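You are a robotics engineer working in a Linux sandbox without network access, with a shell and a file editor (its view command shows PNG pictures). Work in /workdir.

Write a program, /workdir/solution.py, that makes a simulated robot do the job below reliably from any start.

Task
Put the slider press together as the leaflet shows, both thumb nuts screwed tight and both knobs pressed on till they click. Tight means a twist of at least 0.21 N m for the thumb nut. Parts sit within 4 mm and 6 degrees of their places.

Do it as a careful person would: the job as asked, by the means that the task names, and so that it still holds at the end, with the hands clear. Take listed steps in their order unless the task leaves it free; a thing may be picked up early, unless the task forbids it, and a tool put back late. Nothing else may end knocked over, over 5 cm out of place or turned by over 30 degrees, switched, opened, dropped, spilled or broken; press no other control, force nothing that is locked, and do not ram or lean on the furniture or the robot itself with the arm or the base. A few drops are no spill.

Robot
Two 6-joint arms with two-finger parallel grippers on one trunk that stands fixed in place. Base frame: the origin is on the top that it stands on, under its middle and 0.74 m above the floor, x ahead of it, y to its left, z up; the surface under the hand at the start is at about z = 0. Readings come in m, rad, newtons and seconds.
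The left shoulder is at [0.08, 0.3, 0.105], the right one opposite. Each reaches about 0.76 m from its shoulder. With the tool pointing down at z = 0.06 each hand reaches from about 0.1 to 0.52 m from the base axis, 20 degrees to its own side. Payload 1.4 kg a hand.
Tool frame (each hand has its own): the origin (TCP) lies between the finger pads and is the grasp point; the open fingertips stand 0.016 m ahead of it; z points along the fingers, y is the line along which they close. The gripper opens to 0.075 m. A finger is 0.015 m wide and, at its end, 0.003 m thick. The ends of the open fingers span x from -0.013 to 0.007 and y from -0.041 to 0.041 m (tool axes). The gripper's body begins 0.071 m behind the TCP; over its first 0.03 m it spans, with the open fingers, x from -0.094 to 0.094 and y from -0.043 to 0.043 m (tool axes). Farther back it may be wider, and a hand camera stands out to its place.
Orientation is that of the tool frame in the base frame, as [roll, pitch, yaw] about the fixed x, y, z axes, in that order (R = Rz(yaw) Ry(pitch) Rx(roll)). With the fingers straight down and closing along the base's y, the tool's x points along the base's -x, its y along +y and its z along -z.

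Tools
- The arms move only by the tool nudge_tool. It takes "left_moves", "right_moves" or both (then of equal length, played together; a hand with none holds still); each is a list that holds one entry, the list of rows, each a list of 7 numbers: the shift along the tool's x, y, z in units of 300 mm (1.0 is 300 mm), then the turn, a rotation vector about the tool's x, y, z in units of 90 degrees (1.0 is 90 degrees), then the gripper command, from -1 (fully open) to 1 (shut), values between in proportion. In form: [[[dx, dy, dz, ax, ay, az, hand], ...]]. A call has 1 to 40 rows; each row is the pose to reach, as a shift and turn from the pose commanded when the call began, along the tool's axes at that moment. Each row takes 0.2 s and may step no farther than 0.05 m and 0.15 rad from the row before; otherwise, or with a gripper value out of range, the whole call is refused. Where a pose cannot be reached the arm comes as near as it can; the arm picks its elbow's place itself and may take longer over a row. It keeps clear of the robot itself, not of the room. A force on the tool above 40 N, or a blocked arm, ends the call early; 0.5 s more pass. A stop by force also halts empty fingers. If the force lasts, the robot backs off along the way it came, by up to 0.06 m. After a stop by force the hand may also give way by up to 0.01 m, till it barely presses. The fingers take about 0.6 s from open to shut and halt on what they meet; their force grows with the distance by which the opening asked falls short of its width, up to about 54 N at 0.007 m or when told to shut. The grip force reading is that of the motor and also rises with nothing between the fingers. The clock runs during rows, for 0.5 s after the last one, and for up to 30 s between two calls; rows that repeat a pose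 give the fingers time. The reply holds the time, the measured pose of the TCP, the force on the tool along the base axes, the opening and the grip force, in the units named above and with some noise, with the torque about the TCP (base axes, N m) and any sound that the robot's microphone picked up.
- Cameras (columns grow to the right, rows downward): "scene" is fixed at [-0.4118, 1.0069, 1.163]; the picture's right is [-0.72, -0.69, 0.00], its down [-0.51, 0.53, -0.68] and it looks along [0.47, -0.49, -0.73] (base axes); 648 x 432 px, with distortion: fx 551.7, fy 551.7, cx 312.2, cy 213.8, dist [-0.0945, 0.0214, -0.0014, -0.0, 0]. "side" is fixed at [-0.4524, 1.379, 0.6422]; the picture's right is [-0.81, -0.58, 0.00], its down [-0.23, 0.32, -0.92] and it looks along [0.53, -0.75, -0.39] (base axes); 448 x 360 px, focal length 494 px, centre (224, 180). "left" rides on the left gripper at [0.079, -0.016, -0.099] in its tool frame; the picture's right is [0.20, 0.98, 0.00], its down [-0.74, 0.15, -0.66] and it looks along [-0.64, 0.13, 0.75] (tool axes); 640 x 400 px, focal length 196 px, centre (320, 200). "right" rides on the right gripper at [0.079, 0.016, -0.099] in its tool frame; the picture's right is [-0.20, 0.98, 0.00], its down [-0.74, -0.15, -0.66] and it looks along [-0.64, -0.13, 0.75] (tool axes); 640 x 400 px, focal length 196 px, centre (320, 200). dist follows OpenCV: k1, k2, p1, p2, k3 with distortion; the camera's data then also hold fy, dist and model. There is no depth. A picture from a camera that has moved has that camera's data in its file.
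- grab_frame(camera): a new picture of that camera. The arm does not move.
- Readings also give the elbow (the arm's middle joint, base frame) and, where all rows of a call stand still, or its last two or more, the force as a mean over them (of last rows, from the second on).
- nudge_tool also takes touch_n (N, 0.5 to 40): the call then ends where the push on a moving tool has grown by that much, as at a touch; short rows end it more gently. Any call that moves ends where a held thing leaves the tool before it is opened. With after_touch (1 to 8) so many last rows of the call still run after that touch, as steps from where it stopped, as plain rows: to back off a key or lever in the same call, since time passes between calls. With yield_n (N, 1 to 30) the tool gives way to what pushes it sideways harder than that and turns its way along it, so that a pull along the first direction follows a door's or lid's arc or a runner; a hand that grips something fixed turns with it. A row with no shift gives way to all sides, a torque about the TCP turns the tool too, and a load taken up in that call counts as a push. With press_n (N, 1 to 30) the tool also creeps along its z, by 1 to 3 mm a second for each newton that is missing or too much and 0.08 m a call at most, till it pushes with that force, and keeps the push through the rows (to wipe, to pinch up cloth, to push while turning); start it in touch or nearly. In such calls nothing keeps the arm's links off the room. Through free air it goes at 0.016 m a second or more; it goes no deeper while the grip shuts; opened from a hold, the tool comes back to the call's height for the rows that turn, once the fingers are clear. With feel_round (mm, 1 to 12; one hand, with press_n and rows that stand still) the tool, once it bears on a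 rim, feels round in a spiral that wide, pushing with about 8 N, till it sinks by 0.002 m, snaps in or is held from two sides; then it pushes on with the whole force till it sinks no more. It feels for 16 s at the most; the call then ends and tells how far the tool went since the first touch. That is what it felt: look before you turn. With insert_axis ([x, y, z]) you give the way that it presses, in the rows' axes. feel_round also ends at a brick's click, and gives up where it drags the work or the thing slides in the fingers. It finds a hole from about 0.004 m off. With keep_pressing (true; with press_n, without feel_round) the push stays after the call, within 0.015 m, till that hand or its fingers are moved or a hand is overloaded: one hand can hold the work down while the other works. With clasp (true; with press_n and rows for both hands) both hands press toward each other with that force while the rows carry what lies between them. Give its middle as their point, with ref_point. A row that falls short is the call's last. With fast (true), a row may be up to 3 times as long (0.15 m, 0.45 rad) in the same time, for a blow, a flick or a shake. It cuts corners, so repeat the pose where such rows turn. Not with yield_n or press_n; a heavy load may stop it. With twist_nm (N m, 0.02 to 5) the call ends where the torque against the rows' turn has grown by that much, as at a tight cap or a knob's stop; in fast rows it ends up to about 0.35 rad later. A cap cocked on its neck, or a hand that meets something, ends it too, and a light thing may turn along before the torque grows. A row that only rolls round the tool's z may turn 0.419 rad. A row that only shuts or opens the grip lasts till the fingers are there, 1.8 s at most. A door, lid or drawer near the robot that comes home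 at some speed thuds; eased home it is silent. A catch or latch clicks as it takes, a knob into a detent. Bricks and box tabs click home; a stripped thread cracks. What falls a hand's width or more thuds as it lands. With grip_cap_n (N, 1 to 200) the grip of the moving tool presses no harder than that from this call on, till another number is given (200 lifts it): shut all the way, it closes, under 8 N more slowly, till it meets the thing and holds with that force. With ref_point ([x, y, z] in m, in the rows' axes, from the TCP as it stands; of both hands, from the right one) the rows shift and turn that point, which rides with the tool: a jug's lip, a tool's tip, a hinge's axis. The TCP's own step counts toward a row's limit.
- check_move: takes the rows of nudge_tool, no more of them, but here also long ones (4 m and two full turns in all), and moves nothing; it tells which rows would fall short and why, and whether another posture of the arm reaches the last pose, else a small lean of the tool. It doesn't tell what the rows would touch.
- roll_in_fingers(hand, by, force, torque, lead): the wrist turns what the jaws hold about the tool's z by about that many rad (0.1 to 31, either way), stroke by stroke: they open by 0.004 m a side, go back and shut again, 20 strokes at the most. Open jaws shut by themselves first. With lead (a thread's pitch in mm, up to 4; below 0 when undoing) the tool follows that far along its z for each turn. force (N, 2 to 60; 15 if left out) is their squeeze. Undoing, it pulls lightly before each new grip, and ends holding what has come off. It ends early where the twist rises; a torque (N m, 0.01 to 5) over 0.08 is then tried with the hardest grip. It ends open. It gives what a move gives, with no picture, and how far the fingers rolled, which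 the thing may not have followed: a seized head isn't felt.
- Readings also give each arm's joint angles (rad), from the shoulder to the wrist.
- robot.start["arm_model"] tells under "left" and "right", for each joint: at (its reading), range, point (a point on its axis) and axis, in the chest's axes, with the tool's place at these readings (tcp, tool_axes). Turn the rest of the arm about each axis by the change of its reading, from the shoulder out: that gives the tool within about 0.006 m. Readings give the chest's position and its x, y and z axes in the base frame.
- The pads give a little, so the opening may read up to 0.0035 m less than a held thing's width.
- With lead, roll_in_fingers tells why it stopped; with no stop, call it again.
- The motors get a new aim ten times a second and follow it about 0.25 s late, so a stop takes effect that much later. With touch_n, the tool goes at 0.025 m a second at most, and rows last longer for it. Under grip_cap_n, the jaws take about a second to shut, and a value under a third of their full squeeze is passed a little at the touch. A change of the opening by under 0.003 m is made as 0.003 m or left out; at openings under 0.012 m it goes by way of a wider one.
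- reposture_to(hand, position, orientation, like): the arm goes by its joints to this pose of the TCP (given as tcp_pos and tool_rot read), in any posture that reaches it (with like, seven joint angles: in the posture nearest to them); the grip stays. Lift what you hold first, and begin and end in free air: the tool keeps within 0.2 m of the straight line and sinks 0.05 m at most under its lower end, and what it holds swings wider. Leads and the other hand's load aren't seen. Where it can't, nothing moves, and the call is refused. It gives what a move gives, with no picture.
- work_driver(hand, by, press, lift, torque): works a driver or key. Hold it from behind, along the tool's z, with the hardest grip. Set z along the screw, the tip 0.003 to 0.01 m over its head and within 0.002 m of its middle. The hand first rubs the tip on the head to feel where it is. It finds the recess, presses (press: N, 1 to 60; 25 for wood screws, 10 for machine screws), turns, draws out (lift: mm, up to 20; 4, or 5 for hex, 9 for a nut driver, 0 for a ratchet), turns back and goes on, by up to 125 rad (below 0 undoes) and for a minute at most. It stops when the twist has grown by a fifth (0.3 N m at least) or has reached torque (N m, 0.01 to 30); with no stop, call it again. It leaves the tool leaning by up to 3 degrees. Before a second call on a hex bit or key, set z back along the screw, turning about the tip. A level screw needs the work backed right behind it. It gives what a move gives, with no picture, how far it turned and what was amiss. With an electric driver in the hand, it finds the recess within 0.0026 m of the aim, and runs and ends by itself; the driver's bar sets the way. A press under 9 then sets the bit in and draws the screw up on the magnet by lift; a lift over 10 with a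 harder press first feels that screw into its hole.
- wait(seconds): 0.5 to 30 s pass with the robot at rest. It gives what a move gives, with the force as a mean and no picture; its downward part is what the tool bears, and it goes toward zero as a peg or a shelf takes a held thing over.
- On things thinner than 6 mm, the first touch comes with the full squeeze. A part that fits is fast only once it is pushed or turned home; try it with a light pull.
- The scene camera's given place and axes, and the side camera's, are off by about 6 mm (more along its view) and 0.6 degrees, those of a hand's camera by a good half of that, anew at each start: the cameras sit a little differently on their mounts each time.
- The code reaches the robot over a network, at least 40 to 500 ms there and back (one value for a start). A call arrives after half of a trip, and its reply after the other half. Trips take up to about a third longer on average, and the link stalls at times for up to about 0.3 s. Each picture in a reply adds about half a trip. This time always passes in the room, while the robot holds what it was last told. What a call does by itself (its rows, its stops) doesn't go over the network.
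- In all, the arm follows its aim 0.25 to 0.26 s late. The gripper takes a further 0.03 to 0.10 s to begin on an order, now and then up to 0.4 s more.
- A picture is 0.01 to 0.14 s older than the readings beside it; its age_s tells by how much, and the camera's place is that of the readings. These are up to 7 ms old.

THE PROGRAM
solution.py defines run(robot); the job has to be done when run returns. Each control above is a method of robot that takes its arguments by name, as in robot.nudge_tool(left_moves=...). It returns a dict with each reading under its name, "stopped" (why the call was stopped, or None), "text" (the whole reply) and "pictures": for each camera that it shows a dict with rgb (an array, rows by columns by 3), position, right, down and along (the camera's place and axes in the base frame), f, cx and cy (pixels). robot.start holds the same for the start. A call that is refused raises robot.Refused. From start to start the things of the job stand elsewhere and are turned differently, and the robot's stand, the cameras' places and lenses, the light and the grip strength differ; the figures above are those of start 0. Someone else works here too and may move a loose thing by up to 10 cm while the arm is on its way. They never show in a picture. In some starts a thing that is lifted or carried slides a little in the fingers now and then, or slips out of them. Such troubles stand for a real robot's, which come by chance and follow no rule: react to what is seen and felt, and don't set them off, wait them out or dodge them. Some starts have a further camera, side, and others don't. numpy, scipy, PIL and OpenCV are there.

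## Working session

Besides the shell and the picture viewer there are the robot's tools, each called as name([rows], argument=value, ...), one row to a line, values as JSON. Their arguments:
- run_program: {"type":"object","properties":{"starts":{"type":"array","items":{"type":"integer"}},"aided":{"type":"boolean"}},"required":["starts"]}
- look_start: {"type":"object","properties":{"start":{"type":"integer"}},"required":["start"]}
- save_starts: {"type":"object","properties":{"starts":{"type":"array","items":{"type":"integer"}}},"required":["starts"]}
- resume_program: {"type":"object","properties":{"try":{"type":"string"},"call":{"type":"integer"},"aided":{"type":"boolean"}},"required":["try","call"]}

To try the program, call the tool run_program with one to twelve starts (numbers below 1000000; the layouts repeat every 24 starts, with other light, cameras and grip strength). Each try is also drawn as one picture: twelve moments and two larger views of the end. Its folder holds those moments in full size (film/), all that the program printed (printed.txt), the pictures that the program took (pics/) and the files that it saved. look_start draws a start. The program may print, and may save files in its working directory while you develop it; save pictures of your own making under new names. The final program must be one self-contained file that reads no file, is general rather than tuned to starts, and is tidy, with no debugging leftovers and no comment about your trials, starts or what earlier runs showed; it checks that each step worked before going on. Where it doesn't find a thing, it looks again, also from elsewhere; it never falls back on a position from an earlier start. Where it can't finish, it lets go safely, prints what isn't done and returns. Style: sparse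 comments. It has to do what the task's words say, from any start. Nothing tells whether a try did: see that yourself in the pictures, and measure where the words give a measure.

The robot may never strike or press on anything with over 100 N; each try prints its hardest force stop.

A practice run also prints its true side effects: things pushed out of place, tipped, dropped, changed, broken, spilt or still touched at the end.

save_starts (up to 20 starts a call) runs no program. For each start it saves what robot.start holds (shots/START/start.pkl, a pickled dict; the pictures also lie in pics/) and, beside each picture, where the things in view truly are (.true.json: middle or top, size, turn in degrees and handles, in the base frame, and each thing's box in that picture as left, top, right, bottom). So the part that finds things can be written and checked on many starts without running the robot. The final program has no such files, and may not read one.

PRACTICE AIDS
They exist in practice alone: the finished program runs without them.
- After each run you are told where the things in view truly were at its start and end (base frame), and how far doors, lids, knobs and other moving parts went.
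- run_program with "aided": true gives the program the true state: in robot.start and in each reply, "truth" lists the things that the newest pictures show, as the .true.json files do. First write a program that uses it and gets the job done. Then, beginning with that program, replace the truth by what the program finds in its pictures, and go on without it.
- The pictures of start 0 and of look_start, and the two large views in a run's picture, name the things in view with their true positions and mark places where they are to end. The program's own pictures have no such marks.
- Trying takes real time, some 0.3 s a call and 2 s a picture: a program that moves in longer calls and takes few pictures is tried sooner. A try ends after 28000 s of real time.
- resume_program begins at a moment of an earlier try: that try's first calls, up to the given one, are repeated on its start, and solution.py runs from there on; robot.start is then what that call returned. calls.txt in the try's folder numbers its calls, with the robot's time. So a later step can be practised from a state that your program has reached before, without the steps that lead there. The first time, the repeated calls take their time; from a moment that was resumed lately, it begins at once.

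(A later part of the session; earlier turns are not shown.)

```bash
cd /workdir; cat src/n_job.py; cat src/h_fit.py
```

```text
# ---------------------------------------------------------------- the job

LEAD, TIGHT_TWIST, LEAST_TWIST = .00125, .38, .29
NUDGES = np.array([[0, 0], [0, 0], [1, 0], [-1, 0], [0, 1], [0, -1]]) * .0012


class Job(Observer):
    def __init__(self, robot):
        super().__init__(robot)
        self.seats = [Seat(shape, 1 if KIT.index(shape) == k else -1) for k, shape in enumerate(KIT)]

    def work(self):
        for arm in self.arms:
            arm.lift(.04, .03)
        for _ in range(2):
            self.survey()
            if not self.world.missing():
                break
        # Of each pair, the seat farther from the shoulders comes first.
        self.seats.sort(key=lambda seat: (KIT.index(seat.shape), abs((self.world.base @ seat.local)[1, 3])))
        for seat in self.seats:
            self.fill(seat)

    def fill(self, seat):
        self.world.heard = ''
        for _ in range(24):
            try:
                self.advance(seat)
            except Trouble as trouble:
                seat.failures += 1
                print(f'{seat.name}: {trouble}')
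                if seat.failures > 8:
                    break
                self.recover(trouble, seat)
            if seat.done:
                return
        raise Trouble(f'the {seat.name} could not be fitted')

    def advance(self, seat):
        """Does the next thing that the seat needs."""
        world = self.world
        for part in world.loose(seat.shape):
            if seat.part is None and seat.holds(inv(world.base) @ part.T):
                seat.take(part, inv(world.base) @ part.T, world.base)
        if seat.part is not None:
            if seat.shape is NUT:
                self.tighten(seat)
            elif seat.shape in (BUSH, KNOB):
                self.press_home(seat)
            seat.done = True
        elif not world.loose(seat.shape):
            raise Astray(f'no {seat.shape.name} has been found')
        else:
            move = best_move(world, seat)
            self.pick(move)
            if move.release is None:
                self.insert(move.arm, seat)
            else:
                self.put_down(move.arm, [(move.rest, [move.release])])

    def recover(self, trouble, seat):
        """Frees the hands and finds out again where things are."""
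        world = self.world
        for arm in self.arms:
            try:
                self.empty(arm)
            except Lost as lost:
                trouble = lost
        if isinstance(trouble, Lost) and trouble.part in world.parts:
            part, local = trouble.part, None
            part.fitted, seat.part = False, None
            if part.shape is seat.shape and norm(apply(inv(world.base), part.centre)[:2] - seat.xy) < .02:
                for view in self.views_of(apply(world.base @ seat.local, part.shape.bulk), 2):
                    local = self.locate(part, seat, view) if local is None else local
            if local is None:
                self.inspect(part)
            else:
                part.T = world.base @ local
        if isinstance(trouble, Astray) or world.missing() or seat.failures % 4 == 0:
            self.survey()

    def empty(self, arm):
        """Takes a hand out of where it is and lays by what it holds."""
        if arm.held is None:
            if arm.opening == 0:
                arm.release(NARROW_GAP)
            arm.lift(SAFE_HEIGHT - arm.T[2, 3])
        elif arm.held.fitted:
            arm.release(NARROW_GAP)
            arm.lift(HOVER)
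        else:
            self.lift_clear(arm)
            self.put_down(arm, [])

    # ------------------------------------------------------------ taking and putting

    def close_on(self, move):
        """Looks at the part from afar and from close by, then grips it."""
        arm, part = move.arm, move.part
        self.park(arm)
        for close in (False, True):
            T = part.T @ move.grasp
            j = arm.reach(shifted(T, HOVER * UP)) if close else arm.outlook(T, move.opening)
            if j is not None:
                arm.travel(j, move.opening)
                if not self.still_there(part, [arm.look()]):
                    raise Lost(part, 'is not where it was')
        T = part.T @ move.grasp
        arm.settle(arm.reach(shifted(T, HOVER * UP)), .002)
        arm.glide(arm.reach(shifted(T, .002 * UP)))
        arm.settle(arm.reach(T), .0008, .6)
        arm.set_grip(0)
        if not -.005 < arm.width - move.width < .004:
            arm.set_grip(move.opening)
            raise Lost(part, 'was missed by the fingers')
        offset = motion(inv(move.grasp), inv(arm.T) @ part.T)
        arm.held, arm.held_width = part, arm.width
        arm.in_hand = moved(inv(move.grasp), offset * [1, 0, 1, 0, 1, 0])

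    def lift_clear(self, arm):
        """Lifts the held part off whatever it stands on or in."""
        part = arm.held
        around = [thing.bounds[1][2] for thing in self.world.assembly
                  if thing.distance(apply(part.T, part.shape.hull)).min() < .008]
        arm.lift(max([HOVER] + [top + .006 - part.bounds[0][2] for top in around]))

    def pick(self, move):
        self.close_on(move)
        self.lift_clear(move.arm)
        self.measure_held(move.arm.look())

    def best_spin(self, arm, T, **how):
        """The turn about its axis with which the held part is best taken to T; None if there is none."""
        spins = GRASPS[arm.held.shape].spins
        cost = tool_costs(arm, T @ spins @ inv(arm.in_hand), arm.width, margin=-.0005, **how)
        return spins[cost.argmin()] if cost.min() < np.inf else None

    def put_down(self, arm, choices):
        """Lays the held part by as planned or, failing that, in the first way that works."""
        world, part = self.world, arm.held
        places, cramped = free_places(world, part)
        places = places[np.argsort(cramped + 3 * norm(places - part.centre, axis=1))[:60:6]]
        as_held = [(T, [T]) for T in world.lay(part.shape, part.T[:3, :3], places)]
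        for rest, releases in itertools.chain(choices, stages(world, part), as_held):
            spin = self.best_spin(arm, releases[0])
            if spin is not None:
                break
        else:
            raise Trouble(f'there is no room to lay the {part.shape.name} down')

        def goal(z):
            return arm.reach(shifted(releases[0] @ spin, z * UP) @ inv(arm.in_hand))

        arm.travel(goal(HOVER))
        self.measure_held(arm.look())
        arm.glide(goal(.005))
        arm.lower(goal, .005, -.0015)
        arm.release(GAP)
        part.T = rest
        arm.lift(max(HOVER, part.bounds[1][2] + .025 - arm.T[2, 3]))
        if part.shape is not BRIDGE and min(rest[2, 2], releases[0][2, 2]) < .999:
            self.inspect(part)

    # ------------------------------------------------------------ fitting

    def insert(self, arm, seat):
        """Lays the held part on its seat, checking at each place where it could hang up."""
        world, part = self.world, arm.held
        spin = self.best_spin(arm, world.base @ seat.local, **seat.access(world.base))
        if spin is None:
            raise Trouble(f'the {part.shape.name} sits badly in the fingers')
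        press, xy = world.base, seat.xy

        def goal(z):
            return arm.reach(press @ seat.at(xy, z) @ spin @ inv(arm.in_hand))

        j = arm.outlook(arm.tool_pose(goal(seat.hover)), arm.width) if seat.hover < POST_TOP else None
        if j is not None:
            arm.travel(j)
            self.sight(arm)
        arm.travel(goal(seat.hover))
        press, local = self.sight(arm)
        for gate, meets in seat.gates:
            for nudge in NUDGES:
                xy = self.middle_of(meets, seat) + nudge
                for _ in range(3):
                    arm.glide(goal(gate + .004), .003)
                    arm.settle(goal(gate + .004), .0007, .7)
                    press, local = self.sight(arm)
                    ends = part.shape.hull[[0, -1]] * [1, 1, 0]
                    if norm((apply(local, ends) - apply(seat.at(xy, gate + .004) @ spin, ends))[:, :2], axis=1).max() < .001:
                        break
                depth = max(gate - .008, seat.laid - .003)
                arm.lower(goal, gate + .004, depth)
                press, local = self.sight(arm)
                if local[2, 3] < gate - .0022:
                    break
            else:
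                raise Trouble(f'the {part.shape.name} hangs up')
        xy = seat.xy if seat.shape is BUSH else xy
        for nudge in NUDGES:
            if local[2, 3] < seat.laid + seat.slack:
                break
            xy = xy + nudge
            arm.lower(goal, local[2, 3] + .003 * nudge.any(), seat.laid - .003)
            press, local = self.sight(arm)
            xy = xy - nudge
        else:
            raise Trouble(f'the {part.shape.name} does not go down')
        arm.glide(goal(local[2, 3]))
        self.leave(arm, part, seat)

    def middle_of(self, shape, seat):
        """Where on the press the earlier part of that shape on the seat's side stands."""
        for other in self.seats:
            if other.shape is shape and other.side == seat.side:
                return apply(inv(self.world.base), other.part.T[:3, 3])[:2]
        return seat.xy

    def leave(self, arm, part, seat):
        """Lets go of a part on the press and checks that it sits on its seat."""
        arm.release(NARROW_GAP)
        arm.lift(max(HOVER, part.bounds[1][2] + .025 - arm.T[2, 3]))
        local = self.locate(part, seat, arm.look())
        if local is None or not seat.holds(local):
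            raise Lost(part, 'does not sit on its seat')
        seat.take(part, local, self.world.base)

    def holds_on_seat(self, seat):
        """The costs of all grasps on the seated part that also suit it when it is home: by arm, hold and spin."""
        part, world = seat.part, self.world
        home = shifted(part.T, (seat.home - part.T[2, 3]) * UP)
        lifts = pose(p=np.outer([0, .008, part.T[2, 3] - seat.home + HOVER], UP))
        return np.array([grasp_costs(arm, part, home, lifts=lifts, gap=NARROW_GAP, steepest=.75) for arm in world.arms])

    def tighten(self, seat):
        """Screws the nut down stroke by stroke until the twist says that it is tight."""
        part, costs, grasps = seat.part, self.holds_on_seat(seat), GRASPS[NUT]
        free = np.isfinite(costs)
        runs = np.cumprod([np.roll(free, k, 2) for k in range(14)], 0).sum(0)
        choice = np.where(runs > 2, runs - 12 * np.abs(grasps.pitch)[:, None] - 5 * grasps.cost[:, None], -np.inf)
        if choice.max() == -np.inf:
            raise Trouble('no hand can turn the nut')
        side, hold, spin = np.unravel_index(choice.argmax(), choice.shape)
        arm, span = self.arms[side], deg(10) * (runs[side, hold, spin] - 1)
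        self.close_on(Move(0, part, arm, hold, spin, NARROW_GAP))
        press, local = self.sight(arm)
        arm.held, z, opening = None, local[2, 3] - .001, arm.width + NARROW_GAP
        facing, turns = np.arctan2(local[1, 0], local[0, 0]), np.linspace(0, span, 2 + int(span / .12))

        def goal(turn):
            height = max(z - LEAD * turn / (2 * np.pi), seat.home - .001)
            return arm.reach(press @ pose(about(2, facing - turn), [*seat.xy, height]) @ inv(arm.in_hand))

        def twist():
            return arm.reply[arm.name + '_torque'][2]

        idle = []
        for _ in range(int(12 * 2 * np.pi / span)):
            arm.glide(goal(0))
            arm.set_grip(0)
            if arm.width < .02:
                raise Lost(part, 'is no longer on its stud')
            if arm.play([goal(turn) for turn in turns], twist_nm=.3) is None:
                idle.append(twist())
                turn = span
            else:
                turn = -motion(arm.tool_pose(goal(0)), arm.T)[5]
                # The fingers may creep round on the nut before the full twist is reached.
                for needed in np.maximum(TIGHT_TWIST - .01 * np.arange(30), LEAST_TWIST):
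                    if turn > span + .1 or twist() - np.median(idle or [.1]) > needed:
                        break
                    turn += .035
                    arm.play([goal(turn)] * 3)
                if twist() - np.median(idle or [.1]) > needed:
                    break
            arm.set_grip(opening)
            arm.play([goal(t) for t in turns[turns < turn][::-1]])
            z -= LEAD * turn / (2 * np.pi)
        else:
            raise Lost(part, 'does not take on its stud')
        self.leave(arm, part, seat)
        if seat.seen > seat.home + .003:
            raise Trouble('the nut is stiff before it is down')

    def press_home(self, seat):
        """Pushes the bush down to its flange, or the knob until it clicks."""
        part, costs = seat.part, self.holds_on_seat(seat)

        def clicked():
            return part.shape is KNOB and 'snap' in self.world.heard

        if clicked():
            return
        if costs.min() == np.inf:
            raise Trouble(f'no hand can push the {part.shape.name}')
        side, hold, spin = np.unravel_index(costs.argmin(), costs.shape)
        arm = self.arms[side]
        self.close_on(Move(0, part, arm, hold, spin, NARROW_GAP))
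        press, local = self.sight(arm)
        xy, facing = seat.xy if part.shape is BUSH else local[:2, 3], np.arctan2(local[1, 0], local[0, 0])

        def goal(z):
            return arm.reach(press @ pose(about(2, facing), [*xy, z]) @ inv(arm.in_hand))

        def height():
            return apply(inv(press), part.T[:3, 3])[2]

        arm.lower(goal, height(), height() - .003)
        for force in (8, 14, 20, 25, 25) + (30, 34, 34) * (part.shape is KNOB or seat.failures > 0):
            if clicked() or arm.bear_down(goal(height()), force):
                break
        arm.glide(goal(seat.home), .005)
        self.leave(arm, part, seat)
        if not (clicked() or part.shape is BUSH and seat.seen < seat.home + .003):
            raise Trouble(f'the {part.shape.name} has not gone home')

    def finish(self):
        """Leaves both hands empty and clear of the press."""
        for arm in self.arms:
            try:
                if arm.held is not None:
                    self.empty(arm)
            except Trouble as trouble:
                print(trouble)
        self.park()


def run(robot):
    job = Job(robot)
    for step in (job.work, job.finish):
        try:
            step()
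        except Trouble as trouble:
            print(f'Stopped: {trouble}.')
    undone = [seat.name for seat in job.seats if not seat.done]
    print('Not done: ' + ', '.join(undone) + '.' if undone else 'The press is together.')


# ---------------------------------------------------------------- measuring parts

def find_outline(thing, view, reach, others=()):
    """The thing's outline points (own frame) with their edges in the picture, and how many could be seen."""
    X, m = thing.shape.outline(apply(inv(thing.T), view.eye))
    W = apply(thing.T, X)
    uv, n, strength, seen = view.find_edges(W, m @ thing.T[:3, :3].T, reach)
    for other in others:
        if other is not thing and other.may_hide(thing, view.eye):
            seen &= ~other.hides(W, view.eye)
    good = seen & (strength > 5)
    return X[good], uv[good], n[good], strength[good], seen.sum()


def fit(things, views, expected, spread, reaches, others=()):
    """Moves things as one body until their outlines lie on the edges in the views.

    expected is a frame on that body, whose place is known to spread along and about its own axes.
    Gives the frame's new pose.
    """
    frame = expected
    prior = np.kron(np.eye(2), expected[:3, :3].T) / np.array(spread)[:, None]
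    for reach in reaches:
        found = [(thing, view, find_outline(thing, view, reach, others)) for thing in things for view in views]
        for _ in range(3):
            rows = [np.c_[prior, prior @ motion(expected, frame)]]
            for thing, view, (X, uv, n, strength, _) in found:
                W = apply(thing.T, X)
                r, g = view.misfit(W, uv, n)
                noise = max(.4, reach / 4)
                weight = np.sqrt(np.minimum(strength / 20, 1)) / (2 * noise * (1 + (r / noise / 2) ** 2))
                rows.append(np.c_[by_motion(g, W, frame[:3, 3]), r] * weight[:, None])
            J = np.vstack(rows)
            step = moved(frame, -np.linalg.lstsq(J[:, :6], J[:, 6], rcond=None)[0]) @ inv(frame)
            frame = step @ frame
            for thing in things:
                thing.T = step @ thing.T
    return frame


def agreement(thing, views, others=()):
    """The share of the thing's visible outline that lies on edges."""
    hits, total = 0, 0
    for view in views:
        X, uv, n, strength, seen = find_outline(thing, view, 2, others)
        r = view.misfit(apply(thing.T, X), uv, n)[0]
        hits, total = hits + np.sum(np.exp(-(r / .9) ** 2) * ramp(strength, 3, 12)), total + seen
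    return hits / max(total, 20)
```

```bash
cd /workdir; cat dev/log.py dev/lib.py dev/ed.py dev/build.py dev/t_v.py
```

```text
import pickle, time, traceback, io, glob, functools, builtins
np.set_printoptions(precision=1, suppress=True, linewidth=220)
TRUE = {'forming disc': DISC, 'forming ring': RING, 'plunger': PLUNGER, 'thumb nut': NUT, 'guide bush': BUSH, 'press knob': KNOB, 'press bridge': BRIDGE}
LOG = dict(calls=[], looks=[], fits=[], states={})
TXT, SHORT, DEPTH, LAST = [], [], [0], []
SH = {v.name: v for v in list(globals().values()) if isinstance(v, (Round, Block))}
RESUME, T0 = None, time.time()
CLASSES = {k: v for k, v in globals().items() if isinstance(v, type)}
class Spy:
    def __init__(s, robot):
        s.r, s.start, s.Refused, s.n, s.truth, s.all, s.t = robot, robot.start, robot.Refused, 0, [], [], 0
        s.note(robot.start)
    def note(s, r):
        if r.get('truth'): s.truth = r['truth']; s.all += r['truth']
        s.t = r.get('time', s.t)
    def __getattr__(s, name):
        def call(**kw):
            r = getattr(s.r, name)(**kw); s.n += 1; s.note(r)
            LOG['calls'].append((s.n, name, {k: np.float32(v) if 'moves' in k else v for k, v in kw.items()}, {k: np.float32(v) if isinstance(v, list) and v and not isinstance(v[0], (dict, str)) else v for k, v in r.items() if k not in ('pictures', 'truth', 'text') and 'chest' not in k and 'elbow' not in k}))
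            extra = {k: v for k, v in r.items() if v is not None and k not in s.start and k not in ('truth', 'taken') and 'allow a turn' not in k and 'mean force' not in k}
            if extra or r.get('stopped'): say('!!', name, r.get('stopped'), extra)
            return r
        return call
def say(*a):
    TXT.append(f'{SPY.n:4d} {SPY.t:5.0f} {time.time() - T0:5.0f} ' + ' ' * DEPTH[0] + ' '.join(map(str, a)))
def print(*a):
    say('PRINT', *a); SHORT.append(f'[{SPY.n}] ' + ' '.join(map(str, a)))
def mm(A, B):
    x = motion(A, B); return np.r_[x[:3] * 1e3, np.degrees(x[3:])].round(1)
def lo(T):
    return f'{T[:3, 3] * 1e3} tilt {np.degrees(T[:2, 2])}'
def true_frame():
    B = [t for t in SPY.all if t['name'] == 'press base']
    return pose(about(2, wrap(2 * deg(B[-1]['yaw'] + 90)) / 2), [*B[-1]['centre'][:2], 0]) if B else None
def true_of(part, base):
    F = true_frame()
    if F is None or base is None: return ''
    c = apply(inv(base), part.middle)
    t = [(norm(apply(inv(F), t['centre']) - c), k) for k, t in enumerate(SPY.truth) if TRUE.get(t['name']) is part.shape]
    if not t: return 'true ?'
    t = SPY.truth[min(t)[1]]
    return f"true-est {1e3 * (apply(inv(F), t['centre']) - c)} t{t['tilt']}"
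def nm(x):
    if isinstance(x, Thing): return f'{x.shape.name}@{x.centre * 1e3}t{np.degrees(angle_between(x.axis, UP)):.0f}'
    if isinstance(x, (Arm, Seat)): return x.name
    if isinstance(x, Move):
        G = x.part.T @ x.grasp
        return f'{x.arm.name} {nm(x.part)} cost {x.cost:.1f} steep {np.degrees(np.arccos(-G[2, 2])):.0f} at {1e3 * apply(x.grasp, ANCHOR)} open {x.opening:.3f}' + (f' -> {lo(x.release)}' if x.release is not None else '')
    if isinstance(x, (Exception, int)): return repr(x)
    return ''
def trace(cls, name, after=None, head=True):
    f = getattr(cls, name)
    def g(s, *a, **k):
        if head: say(name, *map(nm, a)); DEPTH[0] += 1
        LAST.clear(); t0 = time.process_time()
        try:
            r = f(s, *a, **k)
            if after: after(s, r, *a)
            return r
        finally:
            DEPTH[0] -= head
            if time.process_time() - t0 > 15: say(f'({name} cpu {time.process_time() - t0:.0f})')
    setattr(cls, name, g)
_look, _fit, _agree, _best = Arm.look, fit, agreement, best_move
def look(s):
    v = _look(s); v.n = s.robot.n
    LOG['looks'].append(dict(n=v.n, arm=s.name, j=v.j, swung=v.swung, width=v.width, f=v.f, centre=v.centre, truth=s.robot.truth, in_hand=s.in_hand if s.held else None,
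        held=s.held.shape.name if s.held else None, error=s.error.copy(), seat=s.camera_seat.copy(), things=[(t.shape.name, t.T.copy(), t is s.held) for t in s.world.things]))
    return v
Arm.look = look
def fit(things, views, *a, **k):
    before = [t.T.copy() for t in things]; r = _fit(things, views, *a, **k)
    if len(views) == 1: LOG['fits'].append(dict(n=[v.n for v in views], C=[v.C.copy() for v in views], things=[(t.shape.name, b, t.T.copy()) for t, b in zip(things, before)]))
    return r
def agreement(*a, **k):
    r = _agree(*a, **k); LAST.append(round(float(r), 2)); return r
def best_move(*a):
    t0 = time.process_time(); m = _best(*a); say('move', nm(m), f'cpu {time.process_time() - t0:.0f}'); return m
def parts_line(s, *a):
    W = s.world
    for p in W.loose(): say('part', nm(p), f'{p.likeness:.2f}', true_of_any(p, W.base))
    say('missing', [x.name for x in W.missing()])
def true_of_any(p, base):
    now, SPY.truth = SPY.truth, SPY.all[-600:]
    r = true_of(p, base); SPY.truth = now; return r
trace(Observer, 'survey', parts_line)
def after_inspect(s, r, part):
    for p in s.world.loose(part.shape): say('now', nm(p), f'{p.likeness:.2f}', true_of_any(p, s.world.base))
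    say('missing', [x.name for x in s.world.missing()])
trace(Observer, 'inspect', after_inspect)
_still, _held, _press = Observer.still_there, Observer.measure_held, Observer.measure_press
def still_there(s, part, views, *a):
    T = part.T; LAST.clear(); r = _still(s, part, views, *a); say('still', part.shape.name, r, LAST, mm(T, part.T), true_of(part, s.world.base)); return r
def measure_held(s, view):
    a = view.arm; T = a.in_hand; LAST.clear()
    try: return _held(s, view)
    finally: say('held', LAST[:1], max(LAST), len(LAST), mm(T, a.in_hand), f'w {a.width * 1e3:.1f}')
def measure_press(s, view, *a):
    LAST.clear(); r = _press(s, view, *a); say('press', LAST, mm(s.world.base, r)); return r
Observer.still_there, Observer.measure_held, Observer.measure_press = still_there, measure_held, measure_press
trace(Observer, 'sight', lambda s, r, arm: say('SIGHT', lo(r[1]), true_of(arm.held, r[0]), 'F', arm.reply[arm.name + '_ft_force']), False)
trace(Observer, 'locate', lambda s, r, part, seat, view: say('LOCATE', LAST, r is not None and lo(r), r is not None and true_of(Thing(part.shape, r), np.eye(4))), False)
trace(Arm, 'settle', lambda s, r, goal, *a: say('settle', mm(s.tool_pose(goal), s.tool_pose(s.j))), False)
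trace(Arm, 'bear_down', lambda s, r, j, f: say('bear', f, r, 'F', s.reply[s.name + '_ft_force'], lo(inv(s.world.base) @ s.held.T)), False)
trace(Arm, 'set_grip', lambda s, r, o: say(f'grip {o * 1e3:.0f} -> {s.width * 1e3:.1f}', s.reply[s.name + '_grip_force']), False)
for name in 'close_on put_down insert leave tighten press_home recover finish'.split(): trace(Job, name)
class Pk(pickle.Pickler):
    def persistent_id(s, o):
        if isinstance(o, Spy): return 'spy'
        if isinstance(o, (Round, Block)) and SH.get(o.name) is o: return o.name
        if o is MAST: return 'MAST'
        if isinstance(o, type) and CLASSES.get(o.__name__) is o: return 'class ' + o.__name__
        if isinstance(o, dict) and 'pictures' in o: return 'reply'
class Un(pickle.Unpickler):
    def persistent_load(s, i):
        return SPY if i == 'spy' else MAST if i == 'MAST' else SPY.start if i == 'reply' else CLASSES[i[6:]] if i[:6] == 'class ' else SH[i]
def dump(job):
    b = io.BytesIO(); Pk(b).dump((job, SPY.all[-100:])); LOG['states'][SPY.n] = b.getvalue()
_advance = Job.advance
def advance(s, seat):
    dump(s); say('=== advance', seat.name); open('log.txt', 'w').write('\n'.join(TXT) + '\n'); return _advance(s, seat)
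Job.advance = advance
_run, _Job = run, Job
def run(robot):
    global SPY, Job
    SPY = Spy(robot); t0 = time.process_time()
    try:
        if RESUME:
            name, SPY.n = RESUME
            job, SPY.all = Un(io.BytesIO(pickle.load(open(glob.glob(f'/workdir/runs/{name}*/log.pkl')[0], 'rb'))['states'][SPY.n])).load()
            job.work = lambda: [job.fill(seat) for seat in job.seats if not seat.done]
            class Job(_Job):
                def __new__(cls, robot): return job
        _run(SPY)
    except BaseException:
        say(traceback.format_exc()); SHORT.append(f'[{SPY.n}] ' + traceback.format_exc()[-500:])
    open('log.txt', 'w').write('\n'.join(TXT) + '\n'); pickle.dump(LOG, open('log.pkl', 'wb'))
import glob,pickle,sys,time,types
import numpy as np
np.set_printoptions(precision=2,suppress=True,linewidth=220)
src=''.join(open(f).read() for f in sorted(glob.glob('/workdir/src/[a-y]_*.py')))
open('/workdir/tmp/all.py','w').write(src)
sys.path.insert(0,'/workdir/tmp')
import all as S
from all import *
from mont import mont
import os
if os.path.exists('/workdir/tmp/a.png'): os.remove('/workdir/tmp/a.png')
def load_old(run):
    D=pickle.load(open(f'/workdir/runs/{run}/log.pkl','rb'))
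    arms=[Kinematics(D['start'],h) for h in('left','right')]; views=[]
    for l in D['log']:
        a=arms[l['hand']=='right']; a.read(l['r']); views.append(View(a,l['pic']))
    for a in arms:
        c=a.camera_seat.copy(); seat_camera(a,[v for v in views if v.arm is a]); print('seat',1e3*(a.camera_seat-c)[:3,3])
    return D,arms,views

SHAPES={v.name:v for v in vars(S).values() if isinstance(v,(Round,Block))}
START0=pickle.load(open('/workdir/shots/0/start.pkl','rb'))
class Run:
    def __init__(s,name):
        s.dir=glob.glob(f'/workdir/runs/{name}*')[0]; s.L=pickle.load(open(s.dir+'/log.pkl','rb')); s.looks={l['n']:l for l in s.L['looks']}
    def view(s,n,final=False):
        l=s.looks[n]; a=Kinematics(START0,l['arm']); k=[x for x in s.L['looks'] if x['arm']==l['arm']][-1] if final else l
        a.error=k['error'].copy(); a.camera_seat=k['seat']; a.j,a.swung,a.width=l['j'],l['swung'],l['width']
        f=sorted([f for f in glob.glob(s.dir+'/pics/*.png') if '/000_' not in f],key=lambda f:int(f.split('/')[-1].split('_')[0]))[sorted(s.looks).index(n)-len(s.looks)]
        raw=np.ascontiguousarray(cv2.imread(f)[...,::-1]); v=View(a,dict(rgb=raw,f=l['f'],cx=l['centre'][0]+.5,cy=l['centre'][1]+.5)); v.n=n; v.raw=raw; return v
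    def things(s,n): return [Thing(SHAPES[a],T) for a,T,_ in s.looks[n]['things'] if a in SHAPES]
    def job(s,n):
        import io
        class Un(pickle.Unpickler):
            def persistent_load(_,i): return None if i in('spy','reply') else MAST if i=='MAST' else getattr(S,i[6:]) if i[:6]=='class ' else SHAPES[i]
        return Un(io.BytesIO(s.L['states'][n])).load()[0]
    def fits(s,n): return [f for f in s.L['fits'] if n in f['n']]
def crop(v,c,h,things=(),size=420,step=.002,gamma=1,hide=True):
    d=norm(c-v.eye); z=(c-v.eye)/d; x=unit(np.cross(z,v.C[:3,1])); y=np.cross(z,x); q=np.linspace(-h,h,size)
    if np.abs(v.C[2,2])<.7 or v.eye[2]>0: x=unit(np.cross(z,UP)); y=np.cross(z,x)
    else: x=unit(np.cross(z,-UP)); y=np.cross(z,x)
    im=cv2.remap(v.raw,*v.project(c+q[None,:,None]*x+q[:,None,None]*y).astype(np.float32).transpose(2,0,1),cv2.INTER_CUBIC)
    im=(255*(im/255)**gamma).astype(np.uint8)
    for t in things:
        X,m=t.shape.outline(apply(inv(t.T),v.eye)); W=apply(t.T,X)
        if hide:
            ok=v.sees(W)
            for o in things:
                if o is not t: ok&=~o.hides(W,v.eye)
            W=W[ok]
        W=W-v.eye; W=W/(W@z)[:,None]*d
        for a,b in np.c_[W@x,W@y]/h*(size-1)/2+(size-1)/2:
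            if abs(a)<3e3 and abs(b)<3e3: cv2.circle(im,(int(round(a)),int(round(b))),1,(0,255,0),-1)
    cv2.putText(im,str(getattr(v,'n','')),(4,16),0,.55,(255,0,255),2)
    return im
def show_fit(R,n,k,h=None,c=None,**kw):
    v=R.view(n); f=R.fits(n)[k]; v.C=f['C'][f['n'].index(n)]; th=[Thing(SHAPES[a],T) for a,_,T in f['things']]
    return crop(v,th[0].middle if c is None else apply(th[0].T,c),h or 1.3*max(th[0].shape.radius,th[0].shape.height/2),th,**kw)
TRUE = {'forming disc': DISC, 'forming ring': RING, 'plunger': PLUNGER, 'thumb nut': NUT, 'guide bush': BUSH, 'press knob': KNOB, 'press bridge': BRIDGE}
def survey_data(run):
    """arms, marks, views, truth (in my frame) of a run's first survey"""
    d=glob.glob(f'/workdir/runs/{run}*')[0]; D=pickle.load(open(d+'/log.pkl','rb'))
    if 'log' in D:
        D,arms,views=load_old(d.split('/')[-1]); tr=[t for l in D['log'] for t in l['truth']]
        marks=find_landmarks(views); calibrate(arms,marks,views,(30,20,12,6,3,3))
    else:
        R=Run(run); ns=sorted(R.looks)[:26 if int(run[:3])<22 else 30]; views=[R.view(n,True) for n in ns]; arms=[views[0].arm,views[-1].arm]
        for v in views: v.arm=arms[v.arm.name=='right']
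        tr=[t for n in ns for t in R.looks[n]['truth']]
        marks=find_landmarks(views); calibrate(arms,marks,views,(20,12,6,3,3))
    tr=list({(t['name'],*np.round(t['centre'],2)):t for t in tr}.values())
    B=[t for t in tr if t['name']=='press base'][0]; G=marks[0].T@inv(pose(about(2,deg(B['yaw']+90)),[*B['centre'][:2],0]))
    for t in tr: t['c']=apply(G,t['centre'])
    return arms,marks,views,tr
def cached(run):
    f=f'/workdir/tmp/sv_{run}.pkl'
    if not os.path.exists(f):
        x=survey_data(run)
        for v in x[2]: v.maps={}; v.rgb=None; v.free=v.free.astype(np.uint8)
        pickle.dump(x,open(f,'wb'))
    x=pickle.load(open(f,'rb'))
    for v in x[2]: v.rgb=store(cv2.GaussianBlur(v.raw.astype(np.float32),(0,0),.7)); v.free=store(1.*(v.free>0))
    return x
def sub(f,a,b):
    f=__import__('glob').glob('/workdir/src/'+f+'_*.py')[0] if len(f)==1 else f
    s=open(f).read(); assert s.count(a)==1,(f,s.count(a),a); open(f,'w').write(s.replace(a,b))
def cut(f,a,b,new):
    """replace from a up to (not including) b"""
    f=__import__('glob').glob('/workdir/src/'+f+'_*.py')[0] if len(f)==1 else f
    s=open(f).read(); assert s.count(a)==1,(f,s.count(a),a); i=s.index(a); j=s.index(b,i) if b else len(s); open(f,'w').write(s[:i]+new+s[j:])
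import glob,sys
src=''.join(open(f).read() for f in sorted(glob.glob('/workdir/src/[a-y]_*.py')))
for f in sys.argv[1:]: src+='\n\n'+open(f).read()
open('/workdir/solution.py','w').write(src); compile(src,'s','exec'); print(len(src.splitlines()),'lines')
from lib import *
# usage: t_v.py run half n[:k] ...   crop about the k-th fit of look n
R=Run(sys.argv[1]); h=float(sys.argv[2]); ims=[]
for a in sys.argv[3:]:
    n,k=(a.split(':')+['0'])[:2]; n,k=int(n),int(k)
    v=R.view(n); f=R.fits(n)[k]; th=[Thing(SHAPES[a],T) for a,_,T in f['things']]
    ims+= [crop(v,th[0].middle,h,[],size=400),crop(v,th[0].middle,h,th,size=400)]
while len(ims)%4: ims.append(ims[0]*0)
cv2.imwrite('../tmp/a.png',np.vstack([np.hstack(ims[i:i+4]) for i in range(0,len(ims),4)])[...,::-1])
```

```bash
cd /workdir; cp -r src tmp/src_025; for d in runs/025*; do echo "== $d $(tail -1 $d/log.txt | cut -c1-18)"; grep -E 'PRINT|!!' $d/log.txt | grep -v "snap\|click" | cut -c1-230 | awk '!/twist|torque/' | head -24; done
```

```text
== runs/025_start120  886  1653  2190 P
 460   835  1085 PRINT left thumb nut: the thumb nut sits badly in the fingers
 471   850  1099 PRINT left thumb nut: a thumb nut is not where it was
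 747  1361  1880 PRINT right knob: a knob is not where it was
 802  1466  2003 PRINT left knob: a knob is not where it was
 886  1653  2190 PRINT The press is together.
== runs/025_start122  865  2004  2414 P
 176   385   556 PRINT left ring: a ring is not where it was
 189   403   567 PRINT left ring: a ring is not where it was
 812  1881  2267 PRINT left knob: a knob is not where it was
 865  2004  2414 PRINT The press is together.
== runs/025_start123 
== runs/025_start124  278   465   493 P
  70   129   244 PRINT right disc: a disc is not where it was
 109   204   309  !! nudge_tool None {'left hand out of reach, approached as far as the arm can': "row 2 (row 2: the arm would meet the robot's body; short by 0.003 m and 0.035 rad)"}
 110   205   310  !! nudge_tool None {'left hand out of reach, approached as far as the arm can': "row 1 (row 1: the arm would meet the robot's body; short by 0.003 m and 0.035 rad)"}
 111   206   310  !! nudge_tool None {'left hand out of reach, approached as far as the arm can': "row 1 (row 1: the arm would meet the robot's body; short by 0.003 m and 0.035 rad)"}
 112   207   311  !! nudge_tool None {'left hand out of reach, approached as far as the arm can': "row 1 (row 1: the arm would meet the robot's body; short by 0.007 m and 0.0 rad)"}
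 112   207   311 PRINT left disc: the left hand was stopped: left hand out of reach, approached as far as the arm can
 118   215   317  !! nudge_tool None {'left hand out of reach, approached as far as the arm can': "row 1 (row 1: the arm would meet the robot's body; short by 0.003 m and 0.035 rad)"}
 119   216   318  !! nudge_tool None {'left hand out of reach, approached as far as the arm can': "row 2 (row 2: the arm would meet the robot's body; short by 0.006 m and 0.017 rad)"}
 121   220   320  !! nudge_tool None {'left hand out of reach, approached as far as the arm can': "row 2 (row 2: the arm would meet the robot's body; short by 0.008 m and 0.0 rad)"}
 121   220   320 PRINT left disc: the left hand was stopped: left hand out of reach, approached as far as the arm can
 127   228   326  !! nudge_tool None {'left hand out of reach, approached as far as the arm can': "row 1 (row 1: the arm would meet the robot's body; short by 0.003 m and 0.017 rad)"}
 128   230   326  !! nudge_tool None {'left hand out of reach, approached as far as the arm can': "row 2 (row 2: the arm would meet the robot's body; short by 0.004 m and 0.017 rad)"}
 129   231   327  !! nudge_tool None {'left hand out of reach, approached as far as the arm can': "row 1 (row 1: the arm would meet the robot's body; short by 0.003 m and 0.017 rad)"}
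 130   232   327  !! nudge_tool None {'left hand out of reach, approached as far as the arm can': "row 1 (row 1: the arm would meet the robot's body; short by 0.007 m and 0.0 rad)"}
 130   232   327 PRINT left disc: the left hand was stopped: left hand out of reach, approached as far as the arm can
 136   240   333  !! nudge_tool None {'left hand out of reach, approached as far as the arm can': "row 2 (row 2: the arm would meet the robot's body; short by 0.003 m and 0.035 rad)"}
 137   241   333  !! nudge_tool None {'left hand out of reach, approached as far as the arm can': "row 1 (row 1: the arm would meet the robot's body; short by 0.003 m and 0.017 rad)"}
 138   242   334  !! nudge_tool None {'left hand out of reach, approached as far as the arm can': "row 2 (row 2: the arm would meet the robot's body; short by 0.004 m and 0.035 rad)"}
 139   243   335  !! nudge_tool None {'left hand out of reach, approached as far as the arm can': "row 1 (row 1: the arm would meet the robot's body; short by 0.007 m and 0.0 rad)"}
 139   243   335 PRINT left disc: the left hand was stopped: left hand out of reach, approached as far as the arm can
 201   339   405  !! nudge_tool None {'left hand out of reach, approached as far as the arm can': "row 9 (row 9: the arm would meet the robot's body; short by 0.007 m and 0.017 rad)"}
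 201   339   405 PRINT left disc: the left arm stopped on its way: left hand out of reach, approached as far as the arm can
 206   349   411  !! nudge_tool None {'left hand out of reach, approached as far as the arm can': "row 1 (row 1: the arm would meet the robot's body; short by 0.006 m and 0.035 rad)"}
 207   350   411  !! nudge_tool None {'left hand out of reach, approached as far as the arm can': "row 1 (row 1: the arm would meet the robot's body; short by 0.006 m and 0.035 rad)"}
== runs/025_start126  831  1631  2058 P
 156   276   376 PRINT left ring: a ring is not where it was
 262   484   566  !! nudge_tool stopped in row 1 (left hand): the held thing left the tool; the commanded pose is now the measured one {'stopped in row 1 (left hand)': 'the held thing left the tool; the commanded pose is now the m
 262   484   566 PRINT bridge: a bridge slipped out of the fingers
 831  1631  2058 PRINT The press is together.
== runs/025_start127  931  2064  2649 P
 154   290   393 PRINT right ring: the right arm does not reach there
 166   319   411 PRINT right ring: the ring sits badly in the fingers
 191   377   454  !! nudge_tool stopped in row 4 (right hand): the held thing left the tool; the commanded pose is now the measured one {'stopped in row 4 (right hand)': 'the held thing left the tool; the commanded pose is now the
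 191   377   454 PRINT right ring: a ring slipped out of the fingers
 386   809   989 PRINT bridge: the bridge hangs up
 397   837  1010 PRINT bridge: a bridge is not where it was
 453   973  1106  !! nudge_tool stopped in row 6 (right hand): the held thing left the tool; the commanded pose is now the measured one {'stopped in row 6 (right hand)': 'the held thing left the tool; the commanded pose is now the
 453   973  1106 PRINT left thumb nut: a thumb nut slipped out of the fingers
 931  2064  2649 PRINT The press is together.
== runs/025_start129  963  1803  2344 P
 195   330   535 PRINT left disc: the disc hangs up
 963  1803  2344 PRINT The press is together.
== runs/025_start130  787  1507  1953 P
 787  1507  1953 PRINT The press is together.
== runs/025_start136 1067  2093  2640 P
 150   256   462 PRINT left ring: a ring is not where it was
 707  1403  1767  !! nudge_tool None {'the left forearm leant on something, up to 16 N': ''}
 709  1406  1775  !! nudge_tool None {'the left forearm leant on something, up to 15 N': ''}
 710  1409  1783  !! nudge_tool None {'the left forearm leant on something, up to 22 N': ''}
 711  1412  1791  !! nudge_tool None {'the left forearm leant on something, up to 25 N': ''}
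 712  1414  1794  !! nudge_tool stopped in row 4 (left hand): the arm was blocked (forearm on something outside); the commanded pose is now the measured one {'the left forearm leant on something, up to 46 N': '', 'hardest press of
 712  1414  1794 PRINT left bush: the left hand was stopped: stopped in row 4 (left hand): the arm was blocked (forearm on something outside); the commanded pose is now the measured one
 713  1416  1796  !! nudge_tool None {'hardest press of base, trunk or arm so far': '36 N', 'stops so far': 1}
 714  1419  1798  !! nudge_tool None {'hardest press of base, trunk or arm so far': '36 N', 'stops so far': 1}
 716  1422  1801  !! nudge_tool None {'the left forearm leant on something, up to 12 N': '', 'hardest press of base, trunk or arm so far': '36 N', 'stops so far': 1}
 718  1425  1809  !! nudge_tool None {'the left forearm leant on something, up to 12 N': '', 'hardest press of base, trunk or arm so far': '36 N', 'stops so far': 1}
 719  1428  1816  !! nudge_tool None {'the left forearm leant on something, up to 14 N': '', 'hardest press of base, trunk or arm so far': '36 N', 'stops so far': 1}
 720  1431  1824  !! nudge_tool None {'the left forearm leant on something, up to 19 N': '', 'hardest press of base, trunk or arm so far': '36 N', 'stops so far': 1}
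 721  1433  1829  !! nudge_tool stopped in row 4 (left hand): the arm was blocked (forearm on something outside); the commanded pose is now the measured one {'the left forearm leant on something, up to 27 N': '', 'hardest press of
 721  1433  1829 PRINT left bush: the left hand was stopped: stopped in row 4 (left hand): the arm was blocked (forearm on something outside); the commanded pose is now the measured one
 722  1435  1830  !! nudge_tool None {'hardest press of base, trunk or arm so far': '36 N', 'stops so far': 2}
 723  1437  1832  !! nudge_tool None {'hardest press of base, trunk or arm so far': '36 N', 'stops so far': 2}
 725  1440  1835  !! nudge_tool None {'the left forearm leant on something, up to 23 N': '', 'hardest press of base, trunk or arm so far': '36 N', 'stops so far': 2}
 727  1443  1842  !! nudge_tool None {'the left forearm leant on something, up to 23 N': '', 'hardest press of base, trunk or arm so far': '36 N', 'stops so far': 2}
 728  1446  1851  !! nudge_tool None {'the left forearm leant on something, up to 28 N': '', 'hardest press of base, trunk or arm so far': '36 N', 'stops so far': 2}
 729  1449  1860  !! nudge_tool None {'the left forearm leant on something, up to 29 N': '', 'hardest press of base, trunk or arm so far': '36 N', 'stops so far': 2}
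 730  1450  1863  !! nudge_tool None {'the left forearm leant on something, up to 36 N': '', 'hardest press of base, trunk or arm so far': '36 N', 'stops so far': 2}
 731  1454  1871  !! nudge_tool None {'the left forearm leant on something, up to 36 N': '', 'hardest press of base, trunk or arm so far': '36 N', 'stops so far': 2}
 732  1455  1873  !! nudge_tool stopped in row 3 (left hand): the arm was blocked (forearm on something outside); the commanded pose is now the measured one {'the left forearm leant on something, up to 42 N': '', 'hardest press of
== runs/025_start141  515   994  1282 P
 512   987  1273 PRINT left thumb nut: the thumb nut hangs up
 513   988  1276 PRINT Stopped: there is no room to lay the thumb nut down.
 514   990  1278  PRINT there is no room to lay the thumb nut down
 515   994  1282 PRINT Not done: left thumb nut, right bush, left bush, right knob, left knob.
== runs/025_start142 1014  1872  2564 P
 723  1390  1834 PRINT left bush: the bush has not gone home
 745  1430  1919 PRINT left bush: the bush has not gone home
 768  1474  2002 PRINT left bush: the bush has not gone home
 790  1514  2086 PRINT left bush: the bush has not gone home
 860  1613  2159 PRINT left bush: a bush was missed by the fingers
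 888  1663  2255 PRINT left bush: the bush has not gone home
 910  1704  2344 PRINT left bush: the bush has not gone home
 933  1747  2430 PRINT left bush: the bush has not gone home
1013  1868  2562 PRINT left bush: the bush has not gone home
1013  1868  2562 PRINT Stopped: the left bush could not be fitted.
1014  1872  2564 PRINT Not done: left bush, right knob, left knob.
== runs/025_start143 1400  2636  3151 P
 115   180   299 PRINT left disc: a disc does not sit on its seat
 730  1348  1882 PRINT right knob: a knob does not sit on its seat
 840  1583  2206 PRINT right knob: the press is not where it was
 842  1588  2221   !! nudge_tool None {'heard': 'thud'}
 945  1760  2367 PRINT right knob: a knob does not sit on its seat
1028  1931  2524  !! nudge_tool None {'right hand out of reach, approached as far as the arm can': 'row 4 (row 4: the arm would meet the other arm; short by 0.023 m and 0.035 rad)'}
1028  1931  2524 PRINT right knob: the right arm stopped on its way: right hand out of reach, approached as far as the arm can
1029  1932  2525  !! nudge_tool None {'right hand out of reach, approached as far as the arm can': 'row 1 (row 1: the arm would meet the other arm; short by 0.005 m and 0.0 rad)'}
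1103  2069  2647  !! nudge_tool None {'right hand out of reach, approached as far as the arm can': 'row 4 (row 4: the arm would meet the other arm; short by 0.018 m and 0.0 rad)'}
1103  2069  2647 PRINT right knob: the right arm stopped on its way: right hand out of reach, approached as far as the arm can
1104  2070  2648  !! nudge_tool None {'right hand out of reach, approached as far as the arm can': 'row 1 (row 1: the arm would meet the other arm; short by 0.007 m and 0.0 rad)'}
1177  2207  2771  !! nudge_tool None {'right hand out of reach, approached as far as the arm can': 'row 4 (row 4: the arm would meet the other arm; short by 0.024 m and 0.0 rad)'}
1177  2207  2771 PRINT right knob: the right arm stopped on its way: right hand out of reach, approached as far as the arm can
1249  2339  2889  !! nudge_tool None {'right hand out of reach, approached as far as the arm can': 'row 3 (row 3: the arm would meet the other arm; short by 0.004 m and 0.0 rad)'}
1249  2339  2889 PRINT right knob: the right arm stopped on its way: right hand out of reach, approached as far as the arm can
1324  2482  3015  !! nudge_tool None {'right hand out of reach, approached as far as the arm can': 'row 4 (row 4: the arm would meet the other arm; short by 0.021 m and 0.035 rad)'}
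1324  2482  3015 PRINT right knob: the right arm stopped on its way: right hand out of reach, approached as far as the arm can
1325  2483  3015  !! nudge_tool None {'right hand out of reach, approached as far as the arm can': 'row 1 (row 1: the arm would meet the other arm; short by 0.007 m and 0.0 rad)'}
1397  2624  3144  !! nudge_tool None {'right hand out of reach, approached as far as the arm can': 'row 4 (row 4: the arm would meet the other arm; short by 0.026 m and 0.0 rad)'}
1397  2624  3144 PRINT right knob: the right arm stopped on its way: right hand out of reach, approached as far as the arm can
1397  2624  3144 PRINT Stopped: the right knob could not be fitted.
1400  2636  3151 PRINT Not done: right knob, left knob.
```

```bash
cd /workdir; cat dev/t_tw.py dev/t_dim4.py dev/t_dim3.py; sed -n 1,67p dev/t_dim2.py
```

```text
from lib import *
for run in sys.argv[1:]:
    R=Run(run); C=R.L['calls']
    idx=[i for i,c in enumerate(C) if 'twist_nm' in c[2]]
    idle=[]
    for i in idx:
        n,_,kw,r=C[i]; a='left' if 'left_moves' in kw else 'right'
        if not r['stopped']: idle.append(r[a+'_torque'][2]); rows=len(kw[a+'_moves'][0]); continue
        print(run[-2:],n,a,'rows',rows,'idle',len(idle),np.round([min(idle or [0]),np.median(idle or [0]),max(idle or [0])],2),'|',r['stopped'][:17],end=' '); idle=[]
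        for k in range(i,i+12):
            r=C[k][3]; print(f"{r[a+'_torque'][2]:.2f}/{np.degrees(r[a+'_tool_rot'][2]):.1f}",end=' ')
            if r[a+'_grip_force']<10: break
        print()
from t_dim2 import *
import multiprocessing as mp
cv2.setNumThreads(1)
RUNS=['023_start1','023_start60','024_start104']
def go(k):
    if k==0:
        D=prep(RUNS,BUSH,24); bias(D,BUSH,'now ')
        for r,c,b in ((13.8,0,7.1),(13.9,.5,7.1),(14,.5,7),(14,.8,7),(14,.6,7.2)):
            out=[(8,0),(9.8,1.6),(9.8,12)]+([(r-c,12),(r,12+c),(r,22-c),(r-c,22)] if c else [(r,12),(r,22)])
            bias(D,Round('bush','yellow',out,[(b,22),(b,0)]),f'{r} {c} {b} ')
    else:
        D=prep(RUNS,KNOB,24); bias(D,KNOB,'now ')
        D=prep(RUNS,NUT,24); bias(D,NUT,'now ')
        D=prep(RUNS,DISC,24); bias(D,DISC,'now ')
with mp.Pool(2) as P: P.map(go,[0,1],1)
from t_dim2 import *
def go(k):
    shape,*args=[
    (BUSH,'bush','yellow',[(9.3,0),(9.7,.8),(9.7,11.2),(13.6,11.2),(13.6,21.2),(12.8,22)],[(6.7,22),(6.7,0)],[(1,2,0),(2,3,1),(3,4,0),(5,6,1),(0,7,1),(6,7,0),(5,None,1)]),
    (KNOB,'knob','black',[(11.6,0),(11.6,16.5),(16.9,19),(16.9,29.6),(14.2,34)],[(0,34),(0,14),(6.5,14),(6.5,0)],[(0,1,0),(2,3,0),(4,5,1),(5,None,0),(6,None,0),(0,8,1),(4,None,1)]),
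    (NUT,'thumb nut',None,[(8,0),(8,4.5),(14.6,4.5),(14.6,15)],[(4.4,15),(4.4,0)],[(0,1,0),(1,2,1),(2,3,0),(3,4,1),(4,5,0),(0,5,1),(0,None,1)]),
    (RING,'ring',None,[(30,0),(30,42)],[(27.1,42),(27.1,0)],[(0,1,0),(2,3,0),(1,2,1),(0,3,1),(0,None,1)]),
    (PLUNGER,'plunger','white',[(25.6,0),(25.6,12),(6,12),(6,104.3),(4.4,106)],[(0,106),(0,0)],[(0,1,0),(1,2,1),(2,3,0),(4,5,1),(5,None,0),(6,None,0),(0,6,1),(0,None,1)]),
    (BUSH,'bush','yellow',[(8.3,0),(9.8,1.6),(9.8,12),(13.6,12),(13.6,22)],[(7.1,22),(7.1,0)],[(1,2,0),(2,3,1),(3,4,0),(4,5,1),(0,6,1),(5,6,0),(4,None,1),(0,None,1)]),
    (KNOB,'knob','black',[(9.6,0),(11.7,2.3),(11.7,17.1),(16.6,20),(16.6,30.1),(13.8,34)],[(0,34),(0,14),(6.5,14),(6.5,0)],[(1,2,0),(3,4,0),(5,6,1),(6,None,0),(7,None,0),(0,9,1),(5,None,1),(0,None,1)]),
    (NUT,'thumb nut',None,[(7.5,0),(7.5,5.2),(14.9,5.2),(14.9,15.2)],[(4.3,15.2),(4.3,0)],[(0,1,0),(1,2,1),(2,3,0),(3,4,1),(4,5,0),(0,5,1),(0,None,1),(3,None,1),(0,None,0)]),
    ][k]
    D=prep(RUNS,shape,20); new=optimise(D,*args); bias(D,new)
import multiprocessing as mp
cv2.setNumThreads(1)
with mp.Pool(2) as P: P.map(go,[int(a) for a in sys.argv[1:]],1)
from lib import *
def samples(runs,shape):
    out=[]
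    for run in runs:
        R=Run(run); tr=[t for l in R.L['looks'] for t in l['truth']]; B=None
        for n,l in R.looks.items():
            B=([t for t in l['truth'] if t['name']=='press base'] or [B])[-1]
            F=R.fits(n)
            pr=[f for f in F if f['things'][0][0]=='base plate']; own=[f for f in F if len(f['things'])==1 and f['things'][0][0]==shape.name]
            if not pr or not own or B is None: continue
            press=shifted(pr[0]['things'][0][2],-BASE_BOTTOM*pr[0]['things'][0][2][:3,2]); T=own[0]['things'][0][2]
            Fr=pose(about(2,wrap(2*deg(B['yaw']+90))/2),[*B['centre'][:2],0]); mid=apply(T,[0,0,shape.height/2])
            c=[apply(press@inv(Fr),t['centre']) for t in l['truth'] if TRUE.get(t['name']) is shape]
            if not c: continue
            c=min(c,key=lambda c:norm(c-mid))
            if norm(c-mid)>.009: continue
            out.append((run,n,l['held'] is not None,T,c,R))
    return out
def prep(runs,shape,per=14):
    out=[]
    for run in runs:
        s=samples([run],shape); s=[s[int(i)] for i in np.unique(np.linspace(0,len(s)-1,per).round())] if s else []
        for run,n,held,T,c,R in s:
            v=R.view(n); oth=[t for t in R.things(n) if not(t.shape is shape and norm(t.middle-c)<.012)]
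            out.append(dict(run=run,n=n,held=held,T=T,c=c,v=v,oth=oth))
    return out
def bias(D,shape,label=''):
    rows=[]
    for d in D:
        p=Thing(shape,d['T']); v=d['v']
        fit([p],[v],pose(d['T'][:3,:3],d['c'])if 0 else pose(p=p.middle),[.01,.01,.01,.03,.03,.03],(4,3,2,2),d['oth'])
        los=unit(d['c']-v.eye); e=p.middle-d['c']; rows.append((d['run'][-2:],d['held'],1e3*e@los,1e3*norm(e-(e@los)*los),agreement(p,[v],d['oth'])))
    s=label+shape.name+': '
    for run in dict.fromkeys(r[0] for r in rows):
        for h in (True,False):
            x=np.array([r[2:] for r in rows if r[0]==run and r[1]==h])
            if len(x): s+=f"{run}{'h' if h else 'r'} {np.median(x[:,0]):.1f}±{x[:,0].std():.1f} ({np.median(x[:,1]):.1f},{np.median(x[:,2]):.2f}) "
    print(s,flush=True)
def optimise(D,name,colour,outside,bore,tie=(),iters=8,sig=.6):
    P0=np.array(outside+bore,float); P=P0.copy(); no=len(outside); K=len(P)
    for d in D: d['U']=shifted(d['T'],d['c']-apply(d['T'],[0,0,P0[:no,1].max()/2e3]))
    for it in range(iters):
        sh=Round(name,colour,[tuple(p) for p in P[:no]],[tuple(p) for p in P[no:]]); sec=sh.section[:K]
        H=np.eye(2*K)/sig**2; b=-(P-P0).ravel()/sig**2
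        for (a,c,w) in tie:
            g=np.zeros(2*K); g[2*a+w]=1
            if c is not None: g[2*c+w]=-1
            H+=np.outer(g,g)*1e5; b-=g*(g@(P-P0).ravel())*1e5
        own=[]
        for d in D:
            p=Thing(sh,d['U']); v=d['v']; X,uv,n,st,_=find_outline(p,v,3 if it<3 else 2,d['oth']); W=apply(p.T,X); r,g=v.misfit(W,uv,n)
            rz=np.c_[np.hypot(X[:,0],X[:,1]),X[:,2]]; A,Bv=sec,np.roll(sec,-1,0); dd=Bv-A
            t=np.clip(((rz[:,None]-A)*dd).sum(-1)/((dd*dd).sum(-1)+1e-15),0,1); k=norm(rz[:,None]-A-t[...,None]*dd,axis=-1).argmin(1); i=np.arange(len(X)); t=t[i,k]
            gl=g@p.T[:3,:3]; grz=np.c_[(gl[:,:2]*unit(X[:,:2])).sum(1),gl[:,2]]*1e-3
            J=np.zeros((len(X),K,2)); J[i,k]+=grz*(1-t)[:,None]; J[i,(k+1)%K]+=grz*t[:,None]
            w=np.sqrt(np.minimum(st/20,1))/(.8*(1+(r/.8)**2)); mid=p.middle
            M=np.c_[J.reshape(len(X),-1),by_motion(g,W,mid),-r]*w[:,None]
            pr=np.zeros((6,2*K+7)); pr[:,2*K:-1]=np.eye(6); pr[:,-1]=np.r_[d['c']-mid,motion(p.T,d['T'])[3:]]; pr/=np.array([.0005]*3+[.04]*3)[:,None]
            M=np.vstack([M,pr]); M=M.T@M; s=2*K; S_=np.linalg.solve(M[s:-1,s:-1],M[s:-1]); M=M[:s]-M[:s,s:-1]@S_; H+=M[:,:s]; b+=M[:,-1]; own.append((S_,mid))
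        x=np.linalg.solve(H,b)*(it>0); P+=x.reshape(K,2)
        for d,(S_,mid) in zip(D,own): d['U']=moved(pose(p=mid),S_[:,-1]-S_[:,:2*K]@x)@pose(p=-mid)@d['U']
    P=P.round(1); print(name,[tuple(map(float,p)) for p in P[:no]],[tuple(map(float,p)) for p in P[no:]])
    return Round(name,colour,[tuple(p) for p in P[:no]],[tuple(p) for p in P[no:]])
RUNS=[d.split('/')[-1] for d in sorted(glob.glob('/workdir/runs/023*'))]
if __name__=='__main__':
    R=Run(RUNS[0]); print({t['name']:t.get('size') for l in R.L['looks'][:30] for t in l['truth']})
    for shape in (DISC,RING,PLUNGER,NUT,BUSH,KNOB): bias(prep(RUNS,shape),shape)
```

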